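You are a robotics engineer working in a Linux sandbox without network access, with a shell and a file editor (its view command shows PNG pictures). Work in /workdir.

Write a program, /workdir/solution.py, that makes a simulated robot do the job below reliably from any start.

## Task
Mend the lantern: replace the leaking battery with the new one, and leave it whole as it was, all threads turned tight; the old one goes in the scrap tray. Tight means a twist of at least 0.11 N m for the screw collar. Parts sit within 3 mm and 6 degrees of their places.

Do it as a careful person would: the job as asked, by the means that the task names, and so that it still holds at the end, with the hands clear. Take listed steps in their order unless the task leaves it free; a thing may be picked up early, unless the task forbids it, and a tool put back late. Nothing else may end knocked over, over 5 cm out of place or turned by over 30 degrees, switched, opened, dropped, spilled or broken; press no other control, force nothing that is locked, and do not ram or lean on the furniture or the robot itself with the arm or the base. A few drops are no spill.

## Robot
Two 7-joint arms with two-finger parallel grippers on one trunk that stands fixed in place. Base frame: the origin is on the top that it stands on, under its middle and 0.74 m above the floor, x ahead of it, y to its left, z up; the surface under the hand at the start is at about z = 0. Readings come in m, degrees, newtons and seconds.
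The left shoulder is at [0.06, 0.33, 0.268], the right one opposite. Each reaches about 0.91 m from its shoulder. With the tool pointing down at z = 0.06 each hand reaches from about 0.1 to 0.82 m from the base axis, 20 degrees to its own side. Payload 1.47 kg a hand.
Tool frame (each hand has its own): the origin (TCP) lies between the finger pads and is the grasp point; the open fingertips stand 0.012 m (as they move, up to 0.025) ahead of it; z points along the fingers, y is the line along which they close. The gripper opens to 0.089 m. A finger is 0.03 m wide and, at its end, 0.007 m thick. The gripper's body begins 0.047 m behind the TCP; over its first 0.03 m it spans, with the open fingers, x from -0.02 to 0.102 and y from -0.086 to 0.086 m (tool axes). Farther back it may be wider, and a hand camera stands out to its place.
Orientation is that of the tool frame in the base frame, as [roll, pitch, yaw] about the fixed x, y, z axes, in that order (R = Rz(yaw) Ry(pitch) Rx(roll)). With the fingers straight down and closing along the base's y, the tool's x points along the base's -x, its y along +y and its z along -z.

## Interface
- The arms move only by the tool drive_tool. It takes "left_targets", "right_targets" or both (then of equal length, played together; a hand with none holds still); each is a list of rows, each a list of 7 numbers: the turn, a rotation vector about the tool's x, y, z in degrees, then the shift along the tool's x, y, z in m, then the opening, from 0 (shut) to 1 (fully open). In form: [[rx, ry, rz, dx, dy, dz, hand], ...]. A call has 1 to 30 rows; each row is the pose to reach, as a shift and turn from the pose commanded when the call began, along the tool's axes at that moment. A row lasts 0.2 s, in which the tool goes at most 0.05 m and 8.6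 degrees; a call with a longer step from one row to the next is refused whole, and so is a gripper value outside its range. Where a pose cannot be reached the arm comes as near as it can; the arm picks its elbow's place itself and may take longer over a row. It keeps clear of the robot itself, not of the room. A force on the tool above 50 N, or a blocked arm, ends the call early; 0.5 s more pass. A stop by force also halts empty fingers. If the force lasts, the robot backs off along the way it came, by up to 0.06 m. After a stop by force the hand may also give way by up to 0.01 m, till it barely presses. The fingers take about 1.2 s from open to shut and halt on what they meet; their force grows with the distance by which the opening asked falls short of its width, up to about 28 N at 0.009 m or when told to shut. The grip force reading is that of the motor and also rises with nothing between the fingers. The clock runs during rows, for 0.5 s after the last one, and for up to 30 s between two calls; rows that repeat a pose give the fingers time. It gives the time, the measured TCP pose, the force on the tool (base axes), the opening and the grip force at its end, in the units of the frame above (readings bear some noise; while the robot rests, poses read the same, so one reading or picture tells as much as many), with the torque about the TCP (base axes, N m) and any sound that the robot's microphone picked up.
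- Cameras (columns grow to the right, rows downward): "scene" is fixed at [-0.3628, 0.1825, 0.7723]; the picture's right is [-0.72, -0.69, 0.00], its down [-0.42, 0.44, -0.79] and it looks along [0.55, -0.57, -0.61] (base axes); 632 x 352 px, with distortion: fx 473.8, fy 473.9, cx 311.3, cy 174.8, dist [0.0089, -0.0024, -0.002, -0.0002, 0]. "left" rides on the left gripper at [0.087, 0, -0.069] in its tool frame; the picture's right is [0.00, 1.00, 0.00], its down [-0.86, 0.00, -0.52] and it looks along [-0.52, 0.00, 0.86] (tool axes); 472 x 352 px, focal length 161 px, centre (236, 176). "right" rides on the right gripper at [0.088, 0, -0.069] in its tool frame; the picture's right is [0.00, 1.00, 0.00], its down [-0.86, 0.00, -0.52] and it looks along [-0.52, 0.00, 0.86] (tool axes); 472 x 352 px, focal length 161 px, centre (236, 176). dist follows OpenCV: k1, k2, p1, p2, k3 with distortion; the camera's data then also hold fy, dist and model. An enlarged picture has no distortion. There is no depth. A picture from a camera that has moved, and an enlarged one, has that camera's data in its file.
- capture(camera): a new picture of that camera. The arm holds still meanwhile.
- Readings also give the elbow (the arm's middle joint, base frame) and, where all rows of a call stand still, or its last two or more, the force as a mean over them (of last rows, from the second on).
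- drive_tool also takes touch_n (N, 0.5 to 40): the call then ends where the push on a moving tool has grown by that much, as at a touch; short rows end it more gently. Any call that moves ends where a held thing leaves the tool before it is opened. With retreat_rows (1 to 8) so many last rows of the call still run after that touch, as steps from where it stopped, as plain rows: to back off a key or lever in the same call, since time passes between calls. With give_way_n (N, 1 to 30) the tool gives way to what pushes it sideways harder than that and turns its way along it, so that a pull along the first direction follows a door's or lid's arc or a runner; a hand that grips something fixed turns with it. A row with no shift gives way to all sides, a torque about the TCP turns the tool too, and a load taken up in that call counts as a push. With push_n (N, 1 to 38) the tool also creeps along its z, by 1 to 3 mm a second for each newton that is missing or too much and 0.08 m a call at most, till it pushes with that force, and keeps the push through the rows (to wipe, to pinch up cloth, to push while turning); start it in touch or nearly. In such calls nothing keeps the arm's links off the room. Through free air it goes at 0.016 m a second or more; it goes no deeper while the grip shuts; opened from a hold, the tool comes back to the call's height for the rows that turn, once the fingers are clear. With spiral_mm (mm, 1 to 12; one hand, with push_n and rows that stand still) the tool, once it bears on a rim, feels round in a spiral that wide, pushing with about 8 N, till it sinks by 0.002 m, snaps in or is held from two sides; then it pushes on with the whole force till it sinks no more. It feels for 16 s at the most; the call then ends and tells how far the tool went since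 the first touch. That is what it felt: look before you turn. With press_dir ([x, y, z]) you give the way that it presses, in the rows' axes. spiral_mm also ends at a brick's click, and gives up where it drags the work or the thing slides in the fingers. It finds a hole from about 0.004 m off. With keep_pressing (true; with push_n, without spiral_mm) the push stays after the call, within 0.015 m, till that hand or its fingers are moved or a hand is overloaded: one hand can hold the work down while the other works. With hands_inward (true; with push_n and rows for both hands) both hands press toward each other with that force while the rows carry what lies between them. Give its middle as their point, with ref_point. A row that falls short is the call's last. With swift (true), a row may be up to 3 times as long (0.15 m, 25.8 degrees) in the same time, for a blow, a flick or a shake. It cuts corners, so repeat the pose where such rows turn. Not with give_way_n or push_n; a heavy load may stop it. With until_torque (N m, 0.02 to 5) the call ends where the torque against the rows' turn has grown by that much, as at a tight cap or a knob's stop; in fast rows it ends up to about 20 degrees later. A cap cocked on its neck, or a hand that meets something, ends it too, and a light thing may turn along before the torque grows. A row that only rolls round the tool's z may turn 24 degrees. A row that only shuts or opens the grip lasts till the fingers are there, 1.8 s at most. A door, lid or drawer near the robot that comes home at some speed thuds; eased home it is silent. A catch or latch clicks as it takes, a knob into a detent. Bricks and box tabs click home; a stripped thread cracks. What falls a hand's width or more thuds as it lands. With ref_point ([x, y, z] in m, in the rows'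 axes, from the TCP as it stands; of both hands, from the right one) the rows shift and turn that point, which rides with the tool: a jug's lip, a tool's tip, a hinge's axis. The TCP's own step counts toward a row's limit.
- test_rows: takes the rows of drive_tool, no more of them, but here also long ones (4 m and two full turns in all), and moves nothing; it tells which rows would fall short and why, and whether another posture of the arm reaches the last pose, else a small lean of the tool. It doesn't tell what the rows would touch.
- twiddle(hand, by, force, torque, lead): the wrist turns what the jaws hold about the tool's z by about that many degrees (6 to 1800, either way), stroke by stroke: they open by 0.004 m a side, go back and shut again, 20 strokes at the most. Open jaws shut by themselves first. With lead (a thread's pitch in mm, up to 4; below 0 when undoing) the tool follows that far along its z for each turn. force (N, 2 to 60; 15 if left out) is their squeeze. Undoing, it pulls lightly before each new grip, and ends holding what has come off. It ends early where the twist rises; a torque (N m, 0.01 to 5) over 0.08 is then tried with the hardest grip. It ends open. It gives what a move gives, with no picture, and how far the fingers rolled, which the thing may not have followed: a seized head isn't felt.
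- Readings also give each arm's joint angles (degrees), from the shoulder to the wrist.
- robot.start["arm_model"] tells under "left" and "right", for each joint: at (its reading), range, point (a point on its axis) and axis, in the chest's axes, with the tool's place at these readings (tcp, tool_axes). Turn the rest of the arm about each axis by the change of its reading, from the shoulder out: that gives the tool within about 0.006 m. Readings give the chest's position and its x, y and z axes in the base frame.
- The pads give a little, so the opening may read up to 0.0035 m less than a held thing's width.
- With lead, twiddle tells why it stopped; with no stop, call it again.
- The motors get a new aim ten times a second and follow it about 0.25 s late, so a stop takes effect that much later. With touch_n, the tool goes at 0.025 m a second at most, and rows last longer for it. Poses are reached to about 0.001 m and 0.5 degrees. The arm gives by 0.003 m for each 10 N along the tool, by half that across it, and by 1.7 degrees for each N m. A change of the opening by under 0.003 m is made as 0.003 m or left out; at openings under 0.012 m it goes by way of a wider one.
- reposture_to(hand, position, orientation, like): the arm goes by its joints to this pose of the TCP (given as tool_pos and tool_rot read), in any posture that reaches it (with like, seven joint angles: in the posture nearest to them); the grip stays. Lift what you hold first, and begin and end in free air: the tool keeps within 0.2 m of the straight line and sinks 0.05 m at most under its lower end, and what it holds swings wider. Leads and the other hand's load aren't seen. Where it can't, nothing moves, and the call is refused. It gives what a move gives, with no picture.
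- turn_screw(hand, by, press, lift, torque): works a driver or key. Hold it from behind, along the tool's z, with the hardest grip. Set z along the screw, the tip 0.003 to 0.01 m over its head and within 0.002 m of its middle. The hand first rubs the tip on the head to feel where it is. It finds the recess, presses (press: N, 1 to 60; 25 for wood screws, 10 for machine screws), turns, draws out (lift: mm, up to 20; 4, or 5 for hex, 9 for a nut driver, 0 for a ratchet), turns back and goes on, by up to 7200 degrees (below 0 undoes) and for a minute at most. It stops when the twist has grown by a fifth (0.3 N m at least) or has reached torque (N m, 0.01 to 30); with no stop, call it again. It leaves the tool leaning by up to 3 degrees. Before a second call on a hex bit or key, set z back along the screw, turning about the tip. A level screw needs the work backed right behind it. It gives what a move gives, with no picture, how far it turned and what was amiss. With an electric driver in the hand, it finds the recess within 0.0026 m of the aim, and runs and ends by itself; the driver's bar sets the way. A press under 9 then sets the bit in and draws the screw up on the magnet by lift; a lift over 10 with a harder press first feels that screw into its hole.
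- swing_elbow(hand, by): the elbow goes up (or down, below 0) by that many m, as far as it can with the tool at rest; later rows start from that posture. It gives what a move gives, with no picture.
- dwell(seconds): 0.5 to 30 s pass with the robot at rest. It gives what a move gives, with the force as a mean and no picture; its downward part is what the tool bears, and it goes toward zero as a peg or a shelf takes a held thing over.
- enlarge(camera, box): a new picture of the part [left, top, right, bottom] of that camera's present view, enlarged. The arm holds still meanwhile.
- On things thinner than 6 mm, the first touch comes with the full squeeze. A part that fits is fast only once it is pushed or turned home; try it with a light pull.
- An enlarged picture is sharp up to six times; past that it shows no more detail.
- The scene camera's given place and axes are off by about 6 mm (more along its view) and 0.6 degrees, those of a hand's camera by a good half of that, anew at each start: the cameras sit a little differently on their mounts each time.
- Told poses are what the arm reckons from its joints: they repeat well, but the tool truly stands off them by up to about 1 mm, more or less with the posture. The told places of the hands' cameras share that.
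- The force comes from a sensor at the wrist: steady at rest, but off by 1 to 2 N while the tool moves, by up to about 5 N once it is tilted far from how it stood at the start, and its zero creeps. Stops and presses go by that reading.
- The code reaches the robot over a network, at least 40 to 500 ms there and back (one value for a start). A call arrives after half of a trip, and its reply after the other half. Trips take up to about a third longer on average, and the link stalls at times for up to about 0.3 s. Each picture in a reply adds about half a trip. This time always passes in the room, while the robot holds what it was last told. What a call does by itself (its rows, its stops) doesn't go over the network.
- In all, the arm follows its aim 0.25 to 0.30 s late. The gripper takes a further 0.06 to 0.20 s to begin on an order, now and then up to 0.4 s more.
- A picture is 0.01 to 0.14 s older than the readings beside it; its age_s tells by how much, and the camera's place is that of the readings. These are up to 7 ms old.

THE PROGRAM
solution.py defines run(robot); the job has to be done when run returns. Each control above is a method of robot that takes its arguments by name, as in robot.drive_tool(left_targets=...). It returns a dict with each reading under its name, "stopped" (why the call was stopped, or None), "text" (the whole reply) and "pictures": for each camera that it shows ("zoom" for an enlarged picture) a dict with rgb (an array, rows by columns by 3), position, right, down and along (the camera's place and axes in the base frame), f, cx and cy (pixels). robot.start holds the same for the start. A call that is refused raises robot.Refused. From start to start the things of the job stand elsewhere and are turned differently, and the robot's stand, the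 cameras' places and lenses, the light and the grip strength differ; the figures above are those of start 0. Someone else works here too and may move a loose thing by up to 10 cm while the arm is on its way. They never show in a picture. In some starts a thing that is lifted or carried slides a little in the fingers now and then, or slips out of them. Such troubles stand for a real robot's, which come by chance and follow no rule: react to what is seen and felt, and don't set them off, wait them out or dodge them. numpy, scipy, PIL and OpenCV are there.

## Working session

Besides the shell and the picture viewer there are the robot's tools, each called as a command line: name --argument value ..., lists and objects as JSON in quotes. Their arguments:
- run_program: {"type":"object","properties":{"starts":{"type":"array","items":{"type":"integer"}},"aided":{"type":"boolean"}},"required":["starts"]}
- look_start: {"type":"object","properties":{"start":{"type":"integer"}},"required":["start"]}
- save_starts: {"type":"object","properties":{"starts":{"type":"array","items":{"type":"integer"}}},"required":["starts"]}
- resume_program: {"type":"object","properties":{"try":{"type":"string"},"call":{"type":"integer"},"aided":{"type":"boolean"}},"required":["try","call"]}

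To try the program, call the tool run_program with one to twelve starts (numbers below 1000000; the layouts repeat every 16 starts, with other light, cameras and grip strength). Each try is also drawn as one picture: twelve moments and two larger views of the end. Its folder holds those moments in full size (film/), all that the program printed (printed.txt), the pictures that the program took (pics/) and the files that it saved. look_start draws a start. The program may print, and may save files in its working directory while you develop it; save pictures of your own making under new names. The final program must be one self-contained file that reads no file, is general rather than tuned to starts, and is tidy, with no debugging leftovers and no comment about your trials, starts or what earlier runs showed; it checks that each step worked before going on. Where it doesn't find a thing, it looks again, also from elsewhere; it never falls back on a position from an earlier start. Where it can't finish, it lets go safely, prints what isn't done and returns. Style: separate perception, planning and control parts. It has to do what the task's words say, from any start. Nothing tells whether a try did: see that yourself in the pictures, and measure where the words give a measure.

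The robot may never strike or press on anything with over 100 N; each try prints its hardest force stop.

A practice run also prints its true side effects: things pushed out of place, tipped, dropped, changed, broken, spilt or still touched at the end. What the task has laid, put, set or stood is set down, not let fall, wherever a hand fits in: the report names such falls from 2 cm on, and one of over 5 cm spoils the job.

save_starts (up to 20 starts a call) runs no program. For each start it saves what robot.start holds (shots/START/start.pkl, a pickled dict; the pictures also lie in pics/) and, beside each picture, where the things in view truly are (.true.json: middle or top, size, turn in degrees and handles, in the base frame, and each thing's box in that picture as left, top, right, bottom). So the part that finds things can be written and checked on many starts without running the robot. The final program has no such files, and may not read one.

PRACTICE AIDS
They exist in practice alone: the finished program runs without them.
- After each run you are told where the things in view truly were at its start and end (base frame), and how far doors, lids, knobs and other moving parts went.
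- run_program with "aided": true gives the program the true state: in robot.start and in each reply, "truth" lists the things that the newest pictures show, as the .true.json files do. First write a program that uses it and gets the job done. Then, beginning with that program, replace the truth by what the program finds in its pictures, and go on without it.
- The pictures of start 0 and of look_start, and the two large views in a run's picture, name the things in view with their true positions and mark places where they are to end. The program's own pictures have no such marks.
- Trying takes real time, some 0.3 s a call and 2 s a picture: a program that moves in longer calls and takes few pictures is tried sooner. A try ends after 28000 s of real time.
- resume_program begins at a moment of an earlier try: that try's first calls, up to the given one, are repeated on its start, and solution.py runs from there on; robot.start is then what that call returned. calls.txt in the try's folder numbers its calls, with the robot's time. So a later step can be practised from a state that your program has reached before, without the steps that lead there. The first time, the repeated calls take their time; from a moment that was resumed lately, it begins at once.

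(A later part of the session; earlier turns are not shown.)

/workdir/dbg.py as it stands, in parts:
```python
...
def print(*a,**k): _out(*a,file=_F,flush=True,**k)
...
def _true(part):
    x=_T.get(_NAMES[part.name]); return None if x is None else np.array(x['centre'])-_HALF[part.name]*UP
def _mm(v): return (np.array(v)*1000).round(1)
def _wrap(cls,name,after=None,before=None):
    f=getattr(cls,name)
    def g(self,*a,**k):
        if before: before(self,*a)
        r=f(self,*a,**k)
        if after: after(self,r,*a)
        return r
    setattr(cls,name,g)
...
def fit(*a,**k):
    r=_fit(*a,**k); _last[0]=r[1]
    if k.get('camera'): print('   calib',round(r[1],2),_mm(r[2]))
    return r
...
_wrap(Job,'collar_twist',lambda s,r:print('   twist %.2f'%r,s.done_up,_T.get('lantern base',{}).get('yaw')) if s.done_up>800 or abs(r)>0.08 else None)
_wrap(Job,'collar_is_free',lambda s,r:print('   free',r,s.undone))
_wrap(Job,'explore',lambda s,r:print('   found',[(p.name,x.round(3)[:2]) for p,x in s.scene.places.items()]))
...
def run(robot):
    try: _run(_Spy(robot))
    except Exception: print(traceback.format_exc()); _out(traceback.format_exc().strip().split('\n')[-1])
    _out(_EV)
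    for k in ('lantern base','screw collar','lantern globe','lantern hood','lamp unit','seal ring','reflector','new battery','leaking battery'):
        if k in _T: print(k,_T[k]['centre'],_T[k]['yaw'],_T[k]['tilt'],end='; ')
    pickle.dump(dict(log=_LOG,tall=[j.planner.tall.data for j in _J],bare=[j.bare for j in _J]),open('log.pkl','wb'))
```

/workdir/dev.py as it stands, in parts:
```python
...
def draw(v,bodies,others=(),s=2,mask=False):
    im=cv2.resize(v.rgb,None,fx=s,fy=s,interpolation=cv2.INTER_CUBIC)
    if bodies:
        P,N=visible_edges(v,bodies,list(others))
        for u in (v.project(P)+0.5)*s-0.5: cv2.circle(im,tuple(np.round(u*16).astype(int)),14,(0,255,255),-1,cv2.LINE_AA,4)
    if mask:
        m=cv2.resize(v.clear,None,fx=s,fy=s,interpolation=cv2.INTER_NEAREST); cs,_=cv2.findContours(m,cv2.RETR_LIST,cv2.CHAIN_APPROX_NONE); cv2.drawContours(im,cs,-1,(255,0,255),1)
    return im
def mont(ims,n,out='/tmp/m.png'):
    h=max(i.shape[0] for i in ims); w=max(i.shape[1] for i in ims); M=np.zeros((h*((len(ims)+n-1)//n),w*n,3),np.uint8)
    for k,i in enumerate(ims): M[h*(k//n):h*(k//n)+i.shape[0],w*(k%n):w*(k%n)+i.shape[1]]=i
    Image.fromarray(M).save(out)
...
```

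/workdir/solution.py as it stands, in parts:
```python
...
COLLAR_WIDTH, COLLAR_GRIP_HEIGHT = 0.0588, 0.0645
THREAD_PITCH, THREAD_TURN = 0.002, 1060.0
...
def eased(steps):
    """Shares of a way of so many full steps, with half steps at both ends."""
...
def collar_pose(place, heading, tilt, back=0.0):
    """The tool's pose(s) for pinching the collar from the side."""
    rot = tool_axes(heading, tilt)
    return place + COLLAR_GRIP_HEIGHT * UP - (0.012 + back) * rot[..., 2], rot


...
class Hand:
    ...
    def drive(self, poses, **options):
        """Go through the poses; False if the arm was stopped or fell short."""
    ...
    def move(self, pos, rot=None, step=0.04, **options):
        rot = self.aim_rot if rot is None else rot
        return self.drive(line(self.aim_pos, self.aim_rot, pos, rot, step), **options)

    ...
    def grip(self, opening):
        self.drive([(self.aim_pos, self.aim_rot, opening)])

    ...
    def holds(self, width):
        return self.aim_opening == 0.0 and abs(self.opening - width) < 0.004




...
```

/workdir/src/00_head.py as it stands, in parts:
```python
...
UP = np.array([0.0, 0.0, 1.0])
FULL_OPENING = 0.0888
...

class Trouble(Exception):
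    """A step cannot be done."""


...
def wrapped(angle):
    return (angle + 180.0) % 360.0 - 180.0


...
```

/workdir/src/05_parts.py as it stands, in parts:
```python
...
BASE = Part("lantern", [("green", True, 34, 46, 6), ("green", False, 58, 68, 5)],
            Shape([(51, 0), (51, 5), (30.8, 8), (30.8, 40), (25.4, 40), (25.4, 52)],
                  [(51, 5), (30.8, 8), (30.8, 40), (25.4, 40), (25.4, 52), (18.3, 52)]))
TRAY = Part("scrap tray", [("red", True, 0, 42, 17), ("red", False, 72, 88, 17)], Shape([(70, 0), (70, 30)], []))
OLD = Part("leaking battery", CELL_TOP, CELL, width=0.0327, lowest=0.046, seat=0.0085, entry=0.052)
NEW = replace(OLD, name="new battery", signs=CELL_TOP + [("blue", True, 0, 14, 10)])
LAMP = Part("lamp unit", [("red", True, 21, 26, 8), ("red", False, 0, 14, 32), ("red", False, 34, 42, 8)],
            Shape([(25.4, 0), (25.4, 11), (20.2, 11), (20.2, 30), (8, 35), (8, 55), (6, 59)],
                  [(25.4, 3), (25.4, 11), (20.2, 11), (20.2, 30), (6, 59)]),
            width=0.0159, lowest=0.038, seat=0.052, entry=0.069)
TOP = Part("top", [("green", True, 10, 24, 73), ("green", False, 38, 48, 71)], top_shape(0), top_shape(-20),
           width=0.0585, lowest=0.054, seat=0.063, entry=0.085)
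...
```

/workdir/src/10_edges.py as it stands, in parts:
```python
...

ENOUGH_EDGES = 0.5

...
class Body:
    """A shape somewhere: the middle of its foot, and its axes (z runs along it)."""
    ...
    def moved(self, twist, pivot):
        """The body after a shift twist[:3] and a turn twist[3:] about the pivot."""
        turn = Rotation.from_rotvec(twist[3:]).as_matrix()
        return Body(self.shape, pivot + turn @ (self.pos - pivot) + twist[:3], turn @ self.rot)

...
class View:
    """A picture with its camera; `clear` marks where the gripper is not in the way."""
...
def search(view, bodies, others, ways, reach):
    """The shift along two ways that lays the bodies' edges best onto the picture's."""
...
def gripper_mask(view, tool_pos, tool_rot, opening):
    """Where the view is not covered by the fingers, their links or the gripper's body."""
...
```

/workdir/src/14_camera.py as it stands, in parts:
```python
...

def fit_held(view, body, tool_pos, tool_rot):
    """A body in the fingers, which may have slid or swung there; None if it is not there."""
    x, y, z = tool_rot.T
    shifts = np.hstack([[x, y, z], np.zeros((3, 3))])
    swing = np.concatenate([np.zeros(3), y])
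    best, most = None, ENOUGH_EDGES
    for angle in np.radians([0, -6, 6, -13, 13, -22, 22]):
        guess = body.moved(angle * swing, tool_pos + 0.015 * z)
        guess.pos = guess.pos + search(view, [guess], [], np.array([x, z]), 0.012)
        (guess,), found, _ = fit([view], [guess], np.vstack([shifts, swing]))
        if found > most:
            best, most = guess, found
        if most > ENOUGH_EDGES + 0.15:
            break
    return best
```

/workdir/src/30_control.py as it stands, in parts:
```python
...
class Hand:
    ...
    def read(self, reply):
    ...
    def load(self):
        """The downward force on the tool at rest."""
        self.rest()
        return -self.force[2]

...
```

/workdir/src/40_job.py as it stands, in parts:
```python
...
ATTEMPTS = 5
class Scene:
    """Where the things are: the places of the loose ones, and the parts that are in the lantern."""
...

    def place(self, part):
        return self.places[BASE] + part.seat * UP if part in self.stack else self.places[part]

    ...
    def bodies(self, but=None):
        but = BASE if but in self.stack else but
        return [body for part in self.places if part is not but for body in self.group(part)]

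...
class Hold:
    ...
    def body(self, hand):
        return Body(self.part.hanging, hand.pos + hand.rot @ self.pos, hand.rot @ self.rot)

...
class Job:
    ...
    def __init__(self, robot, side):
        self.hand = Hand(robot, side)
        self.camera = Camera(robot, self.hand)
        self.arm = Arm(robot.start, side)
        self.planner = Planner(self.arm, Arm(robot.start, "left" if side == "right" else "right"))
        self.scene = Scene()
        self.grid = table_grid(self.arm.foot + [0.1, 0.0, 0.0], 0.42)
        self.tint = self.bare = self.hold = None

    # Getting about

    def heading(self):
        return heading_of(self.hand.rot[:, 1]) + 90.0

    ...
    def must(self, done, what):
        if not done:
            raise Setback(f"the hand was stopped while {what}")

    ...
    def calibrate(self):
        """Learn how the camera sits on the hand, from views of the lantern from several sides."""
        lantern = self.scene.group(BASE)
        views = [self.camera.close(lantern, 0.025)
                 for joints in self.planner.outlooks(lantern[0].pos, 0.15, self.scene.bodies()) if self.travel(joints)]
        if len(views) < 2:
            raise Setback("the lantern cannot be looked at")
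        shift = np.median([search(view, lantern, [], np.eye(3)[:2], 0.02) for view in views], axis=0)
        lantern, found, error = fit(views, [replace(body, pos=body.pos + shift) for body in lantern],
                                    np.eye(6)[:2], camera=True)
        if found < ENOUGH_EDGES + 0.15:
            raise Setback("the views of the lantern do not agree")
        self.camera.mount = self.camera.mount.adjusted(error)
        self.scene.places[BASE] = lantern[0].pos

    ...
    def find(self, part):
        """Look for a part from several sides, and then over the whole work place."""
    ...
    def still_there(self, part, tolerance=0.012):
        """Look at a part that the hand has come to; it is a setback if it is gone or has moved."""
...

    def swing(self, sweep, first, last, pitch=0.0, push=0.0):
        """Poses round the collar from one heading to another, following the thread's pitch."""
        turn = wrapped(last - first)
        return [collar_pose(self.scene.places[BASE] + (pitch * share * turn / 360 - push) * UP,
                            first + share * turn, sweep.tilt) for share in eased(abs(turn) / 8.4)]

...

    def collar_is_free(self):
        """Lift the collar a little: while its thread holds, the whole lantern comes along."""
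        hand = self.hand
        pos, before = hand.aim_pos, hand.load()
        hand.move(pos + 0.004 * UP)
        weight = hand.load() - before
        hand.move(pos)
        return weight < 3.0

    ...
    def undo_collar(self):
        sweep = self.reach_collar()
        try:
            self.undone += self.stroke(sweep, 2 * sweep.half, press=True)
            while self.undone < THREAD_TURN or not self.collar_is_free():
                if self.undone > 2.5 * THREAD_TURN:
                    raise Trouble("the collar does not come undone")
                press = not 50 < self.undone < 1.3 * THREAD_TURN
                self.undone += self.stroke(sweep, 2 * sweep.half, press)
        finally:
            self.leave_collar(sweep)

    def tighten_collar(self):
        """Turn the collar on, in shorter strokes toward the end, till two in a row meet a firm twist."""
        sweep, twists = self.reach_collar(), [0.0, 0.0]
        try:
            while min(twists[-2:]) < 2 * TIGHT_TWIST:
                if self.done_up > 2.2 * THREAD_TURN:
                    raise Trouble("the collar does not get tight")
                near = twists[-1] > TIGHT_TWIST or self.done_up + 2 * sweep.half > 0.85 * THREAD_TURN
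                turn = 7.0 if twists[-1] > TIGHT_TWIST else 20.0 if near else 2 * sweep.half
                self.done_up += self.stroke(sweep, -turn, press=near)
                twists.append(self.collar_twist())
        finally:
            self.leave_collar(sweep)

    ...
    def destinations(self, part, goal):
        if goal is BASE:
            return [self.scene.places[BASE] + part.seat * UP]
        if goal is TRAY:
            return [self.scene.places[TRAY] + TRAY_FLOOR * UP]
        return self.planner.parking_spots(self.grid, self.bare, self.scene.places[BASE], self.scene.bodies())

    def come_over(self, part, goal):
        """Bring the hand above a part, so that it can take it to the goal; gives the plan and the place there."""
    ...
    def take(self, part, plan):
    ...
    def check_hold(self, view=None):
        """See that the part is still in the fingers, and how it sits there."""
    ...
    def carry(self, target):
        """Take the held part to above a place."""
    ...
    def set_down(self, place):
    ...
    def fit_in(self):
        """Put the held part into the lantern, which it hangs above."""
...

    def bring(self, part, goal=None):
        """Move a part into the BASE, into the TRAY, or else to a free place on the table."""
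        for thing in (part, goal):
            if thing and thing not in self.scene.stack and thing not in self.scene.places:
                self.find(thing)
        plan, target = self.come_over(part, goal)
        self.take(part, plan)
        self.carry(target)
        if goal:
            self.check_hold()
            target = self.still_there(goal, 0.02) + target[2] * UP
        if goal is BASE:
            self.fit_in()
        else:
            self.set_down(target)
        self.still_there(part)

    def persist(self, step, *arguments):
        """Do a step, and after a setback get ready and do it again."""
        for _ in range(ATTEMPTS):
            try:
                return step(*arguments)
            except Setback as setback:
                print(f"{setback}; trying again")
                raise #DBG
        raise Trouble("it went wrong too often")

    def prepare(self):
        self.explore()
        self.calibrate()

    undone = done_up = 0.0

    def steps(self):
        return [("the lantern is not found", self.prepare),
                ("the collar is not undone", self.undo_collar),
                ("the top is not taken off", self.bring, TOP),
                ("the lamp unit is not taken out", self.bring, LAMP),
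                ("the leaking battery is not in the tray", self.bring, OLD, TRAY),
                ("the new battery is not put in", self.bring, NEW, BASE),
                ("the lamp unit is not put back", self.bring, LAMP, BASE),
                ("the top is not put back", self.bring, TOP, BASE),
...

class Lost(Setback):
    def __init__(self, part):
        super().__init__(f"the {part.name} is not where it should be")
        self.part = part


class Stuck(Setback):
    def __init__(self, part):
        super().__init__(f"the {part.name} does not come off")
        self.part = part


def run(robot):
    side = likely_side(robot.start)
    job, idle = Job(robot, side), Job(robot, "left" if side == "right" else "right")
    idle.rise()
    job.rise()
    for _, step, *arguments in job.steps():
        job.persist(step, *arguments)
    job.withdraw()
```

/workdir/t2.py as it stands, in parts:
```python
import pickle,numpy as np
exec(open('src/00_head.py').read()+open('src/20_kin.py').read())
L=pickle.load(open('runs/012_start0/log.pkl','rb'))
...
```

```bash
cd /workdir && cat >> dev.py <<'E'
PARTS={p.name:p for p in (BASE,TRAY,OLD,NEW,LAMP,TOP)}
def loadrun(d):
    D=pickle.load(open(glob.glob(f'runs/{d}')[0]+'/log.pkl','rb'))
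    for e in D['log']:
        v=View(e['rgb'],e['eye'],e['axes'],e['focal'],e['centre']); v.clear=gripper_mask(v,e['pos'],e['rot'],e['opening']); e['view']=v
        S=Scene(); S.places={PARTS[k]:x for k,x in e['places'].items()}; S.stack=[PARTS[k] for k in e['stack']]; e['scene']=S
        e['held']=[Body(PARTS[e['hold'][0]].hanging,e['pos']+e['rot']@e['hold'][1],e['rot']@e['hold'][2])] if e['hold'] else []
    return D['log']
def show(e,s=1,what=None):
    b=[x for x in e['scene'].bodies() if x.shape is not TRAY.shape]+e['held']
    im=draw(e['view'],b if what is None else what,s=s,mask=True); k=480/max(im.shape[:2]); return cv2.resize(im,None,fx=k,fy=k,interpolation=cv2.INTER_AREA)
E
cat > t7.py <<'E'
exec(open('dev.py').read())
L=loadrun('017_start35'); M=loadrun('017_start33')
mont([show(L[33]),show(L[34]),show(L[36]),show(M[53]),show(L[34],what=[]),show(L[36],what=[])],3)
E
python t7.py; sed -n '/new battery/,/lamp unit/p' runs/017_start35/dbg.txt | sed -n 1,60p | grep -A12 "bring \['new" | cut -c1-150
```

```text
== call 172 t=311 bring ['new battery', 'lantern']
   plan tilt -32 bearings 15 15 height 0.070 to [0.2   0.381 0.008] [-67. -21.  -2. 156.   4.  76.   7.]
   see#32 new battery True 0.94 moved [2.7 1.4] err [-0.2  0.4]
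   see#33 new battery True 0.91 moved [-0.  0.] err [-0.3  0.4]
   held#34 0.72 change [-4.5 -3.1 -1.2] lean 1.2 err (array([-4. , -3.3, -1.8]), 0)
   see#35 lantern True 0.74 moved [0.5 0.5] err [ 0.7 -0.1]
   held#36 0.79 change [2.  1.9 0.7] lean 0.5 err (array([-2.4, -1.3, -1. ]), 1)
   see#37 lantern True 0.81 moved [-0.2 -0.1] err [ 0.5 -0.2]
   stop t=344 drive_tool stopped in row 6 (left hand): the force on the tool changed by as much as was asked; the commanded pose now li
   lower True [-0.4 -0.4  0.1] [ 1.5 -0.8 -0.3]
   see#38 lantern True 0.87 moved [0.8 0.3] err [0.4 0.1]
== call 205 t=348 bring ['lamp unit', 'lantern']
lantern base [0.202, 0.384, 0.026] 74.0 0; screw collar [0.202, 0.384, 0.057] 140.0 0; lantern globe [0.202, 0.384, 0.094] 74.0 0; lantern hood [0.202
```

View /tmp/m.png

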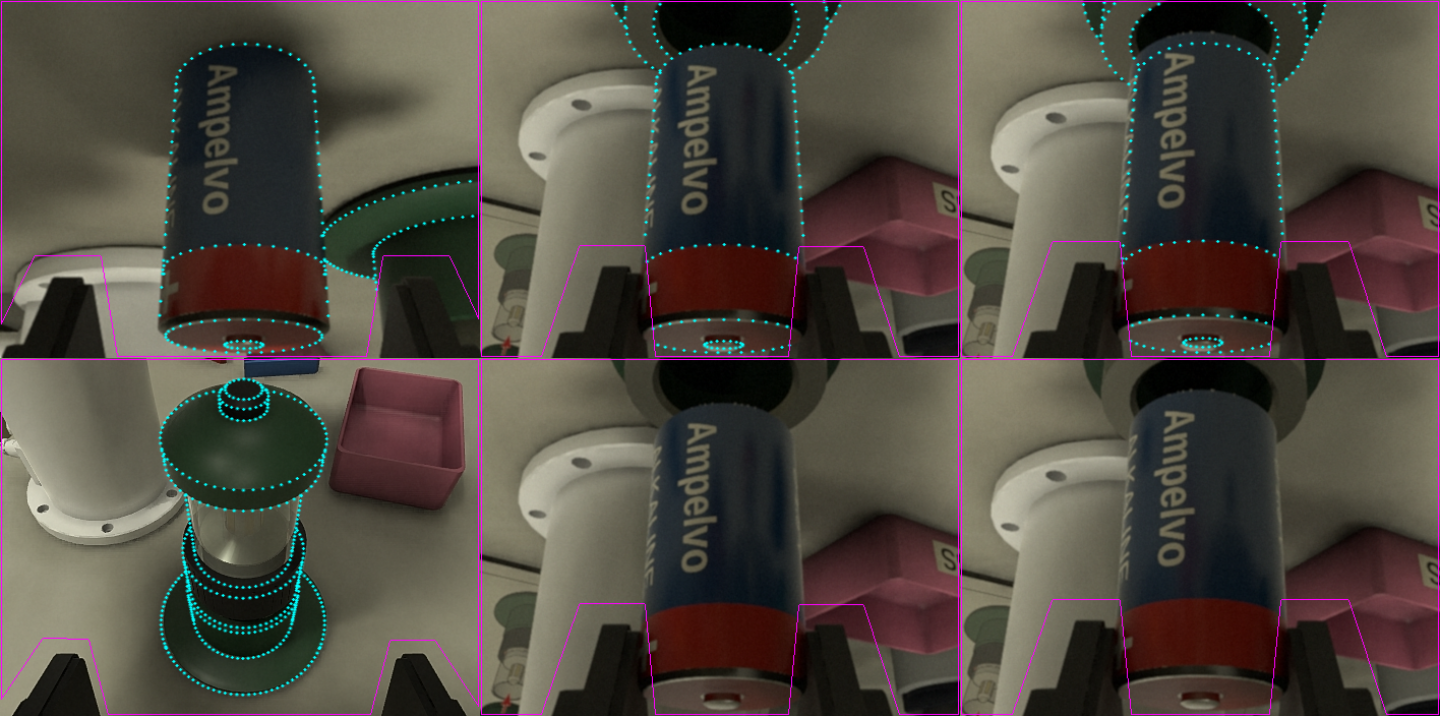

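```bash
cd /workdir && python - <<'E'
p='src/14_camera.py'; s=open(p).read()
a=s.index("def fit_held(")
s=s[:a]+'''def fit_held(view, body, tool_pos, tool_rot):
    """A body in the fingers, which may have slid or swung there; None if it is not there."""
    x, y, z = tool_rot.T
    swing = np.concatenate([np.zeros(3), y])
    freedoms = np.vstack([np.hstack([[x, y, z], np.zeros((3, 3))]), swing])
    (best,), most, _ = fit([view], [body], freedoms)
    for angle in np.radians([0, -6, 6, -13, 13, -22, 22]):
        if most > PLENTY_OF_EDGES:
            break
        guess = body.moved(angle * swing, tool_pos + 0.015 * z)
        guess.pos = guess.pos + search(view, [guess], [], np.array([x, z]), 0.012)
        (guess,), found, _ = fit([view], [guess], freedoms)
        if found > most + 0.08:
            best, most = guess, found
    return best if most > ENOUGH_EDGES else None


'''
open(p,'w').write(s)
p='src/10_edges.py'; s=open(p).read()
s=s.replace("ENOUGH_EDGES = 0.5","ENOUGH_EDGES, PLENTY_OF_EDGES = 0.45, 0.8")
open(p,'w').write(s)

p='src/00_head.py'; s=open(p).read()
s=s.replace('''class Trouble(Exception):''','''class Lost(Setback):
    def __init__(self, part):
        super().__init__(f"the {part.name} is not where it should be")
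        self.part = part


class Stuck(Setback):
    def __init__(self, part):
        super().__init__(f"the {part.name} does not come off")
        self.part = part


class Trouble(Exception):''')
open(p,'w').write(s)

p='src/40_job.py'; s=open(p).read()
a=s.index("class Lost(Setback)"); b=s.index("def run(robot)")
s=s[:a]+s[b:]
s=s.replace("found < ENOUGH_EDGES + 0.15","found < ENOUGH_EDGES + 0.2")
s=s.replace("    undone = done_up = 0.0\n\n","")
s=s.replace("        self.tint = self.bare = self.hold = None\n","        self.tint = self.bare = self.hold = None\n        self.undone = self.done_up = 0.0\n")
a=s.index("    def swing(self"); b=s.index("    def collar_is_free")
s=s[:a]+'''    def swing(self, sweep, first, last, pitch=0.0, push=0.0, step=8.4):
        """Poses round the collar from one heading to another, following the thread's pitch."""
        turn = wrapped(last - first)
        return [collar_pose(self.scene.places[BASE] + (pitch * share * turn / 360 - push) * UP,
                            first + share * turn, sweep.tilt) for share in eased(abs(turn) / step)]

    def stroke(self, sweep, turn, firm):
        """Take a new grip on the collar and turn it; pressed down, the base holds fast on the table."""
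        hand, first, last = self.hand, sweep.middle - turn / 2, sweep.middle + turn / 2
        back, push = self.swing(sweep, self.heading(), first), 0.003 if firm else 0.001
        poses = [(hand.aim_pos, hand.aim_rot, COLLAR_WIDTH + 0.012), *back, back[-1], (*back[-1], 0.0)]
        poses += self.swing(sweep, first, first, push=push) * (4 if firm else 1)
        poses += self.swing(sweep, first, last, THREAD_PITCH, push, 3.0 if firm else 5.5)
        self.must(hand.drive(poses), "turning the collar")
        if not hand.holds(COLLAR_WIDTH):
            raise Lost(BASE)
        return abs(turn)

'''+s[b:]
s=s.replace('''            self.undone += self.stroke(sweep, 2 * sweep.half, press=True)
''','''            self.undone += self.stroke(sweep, 30.0, firm=True)
''')
s=s.replace('''                press = not 50 < self.undone < 1.3 * THREAD_TURN
                self.undone += self.stroke(sweep, 2 * sweep.half, press)
''','''                self.undone += self.stroke(sweep, 2 * sweep.half, firm=self.undone > 1.3 * THREAD_TURN)
''')
s=s.replace("press=near","firm=near")
a=s.index("    def bring(self"); b=s.index("    def prepare")
s=s[:a]+'''    def bring(self, part, goal=None):
        """Move a part into the BASE, into the TRAY, or else to a free place on the table."""
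        for thing in (part, goal):
            if thing and not self.scene.has(thing) and not self.hold:
                self.find(thing)
        if self.hold:
            target = self.destinations(part, goal)[0]
        else:
            plan, target = self.come_over(part, goal)
            self.take(part, plan)
        self.carry(target)
        if goal:
            self.check_hold()
            target = self.still_there(goal, 0.02) + target[2] * UP
        if goal is BASE:
            self.fit_in()
        else:
            self.set_down(target)
        self.still_there(part)

    def recover(self, setback):
        """Get clear after a setback, and look for what is missing."""
        hand = self.hand
        if self.hold and not hand.holds(self.hold.part.width):
            part, fell_at = self.hold.part, self.hold.body(hand).pos * [1, 1, 0]
            self.hold = None
            if not self.scene.has(part):
                self.scene.places[part] = fell_at
        if not self.hold and hand.aim_opening == 0.0:
            hand.grip(min(FULL_OPENING, max(hand.opening, 0.03) + 0.024))
        if hand.rot[2, 2] < -0.6:
            hand.move(hand.aim_pos + max(0.0, 0.19 + 0.05 * bool(self.hold) - hand.pos[2]) * UP, step=0.02)
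        if isinstance(setback, Lost):
            self.find(setback.part)
        if isinstance(setback, Stuck) and setback.part is TOP:
            self.undo_collar()

    def persist(self, step, *arguments):
        """Do a step, and after a setback get ready and do it again."""
        last = None
        for _ in range(ATTEMPTS):
            try:
                if last:
                    self.recover(last)
                return step(*arguments)
            except Setback as setback:
                print(f"{setback}; trying again")
                last = setback
        raise Trouble(str(last))

'''+s[b:]
s=s.replace('''    def place(self, part):
''','''    def has(self, part):
        return part in self.places or part in self.stack

    def place(self, part):
''')
open(p,'w').write(s)
p='dbg.py'; s=open(p).read()
s=s.replace("_wrap(Job,'collar_is_free'","_wrap(Job,'stroke',lambda s,r,*a,**k:print('[%s %s F%.0f]'%(_T.get('lantern base',{}).get('yaw'),_mm(_true(BASE)-s.scene.places[BASE])[:2].round().astype(int) if _T else '',s.hand.force[2]),end=''))\n_wrap(Job,'collar_is_free'")
s=s.replace("    _out(_EV)","    _out(_EV,_N)")
open(p,'w').write(s)
E
cat src/*.py dbg.py > solution.py; python -c "import ast;ast.parse(open('solution.py').read())"
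```

```text
(no output)
```

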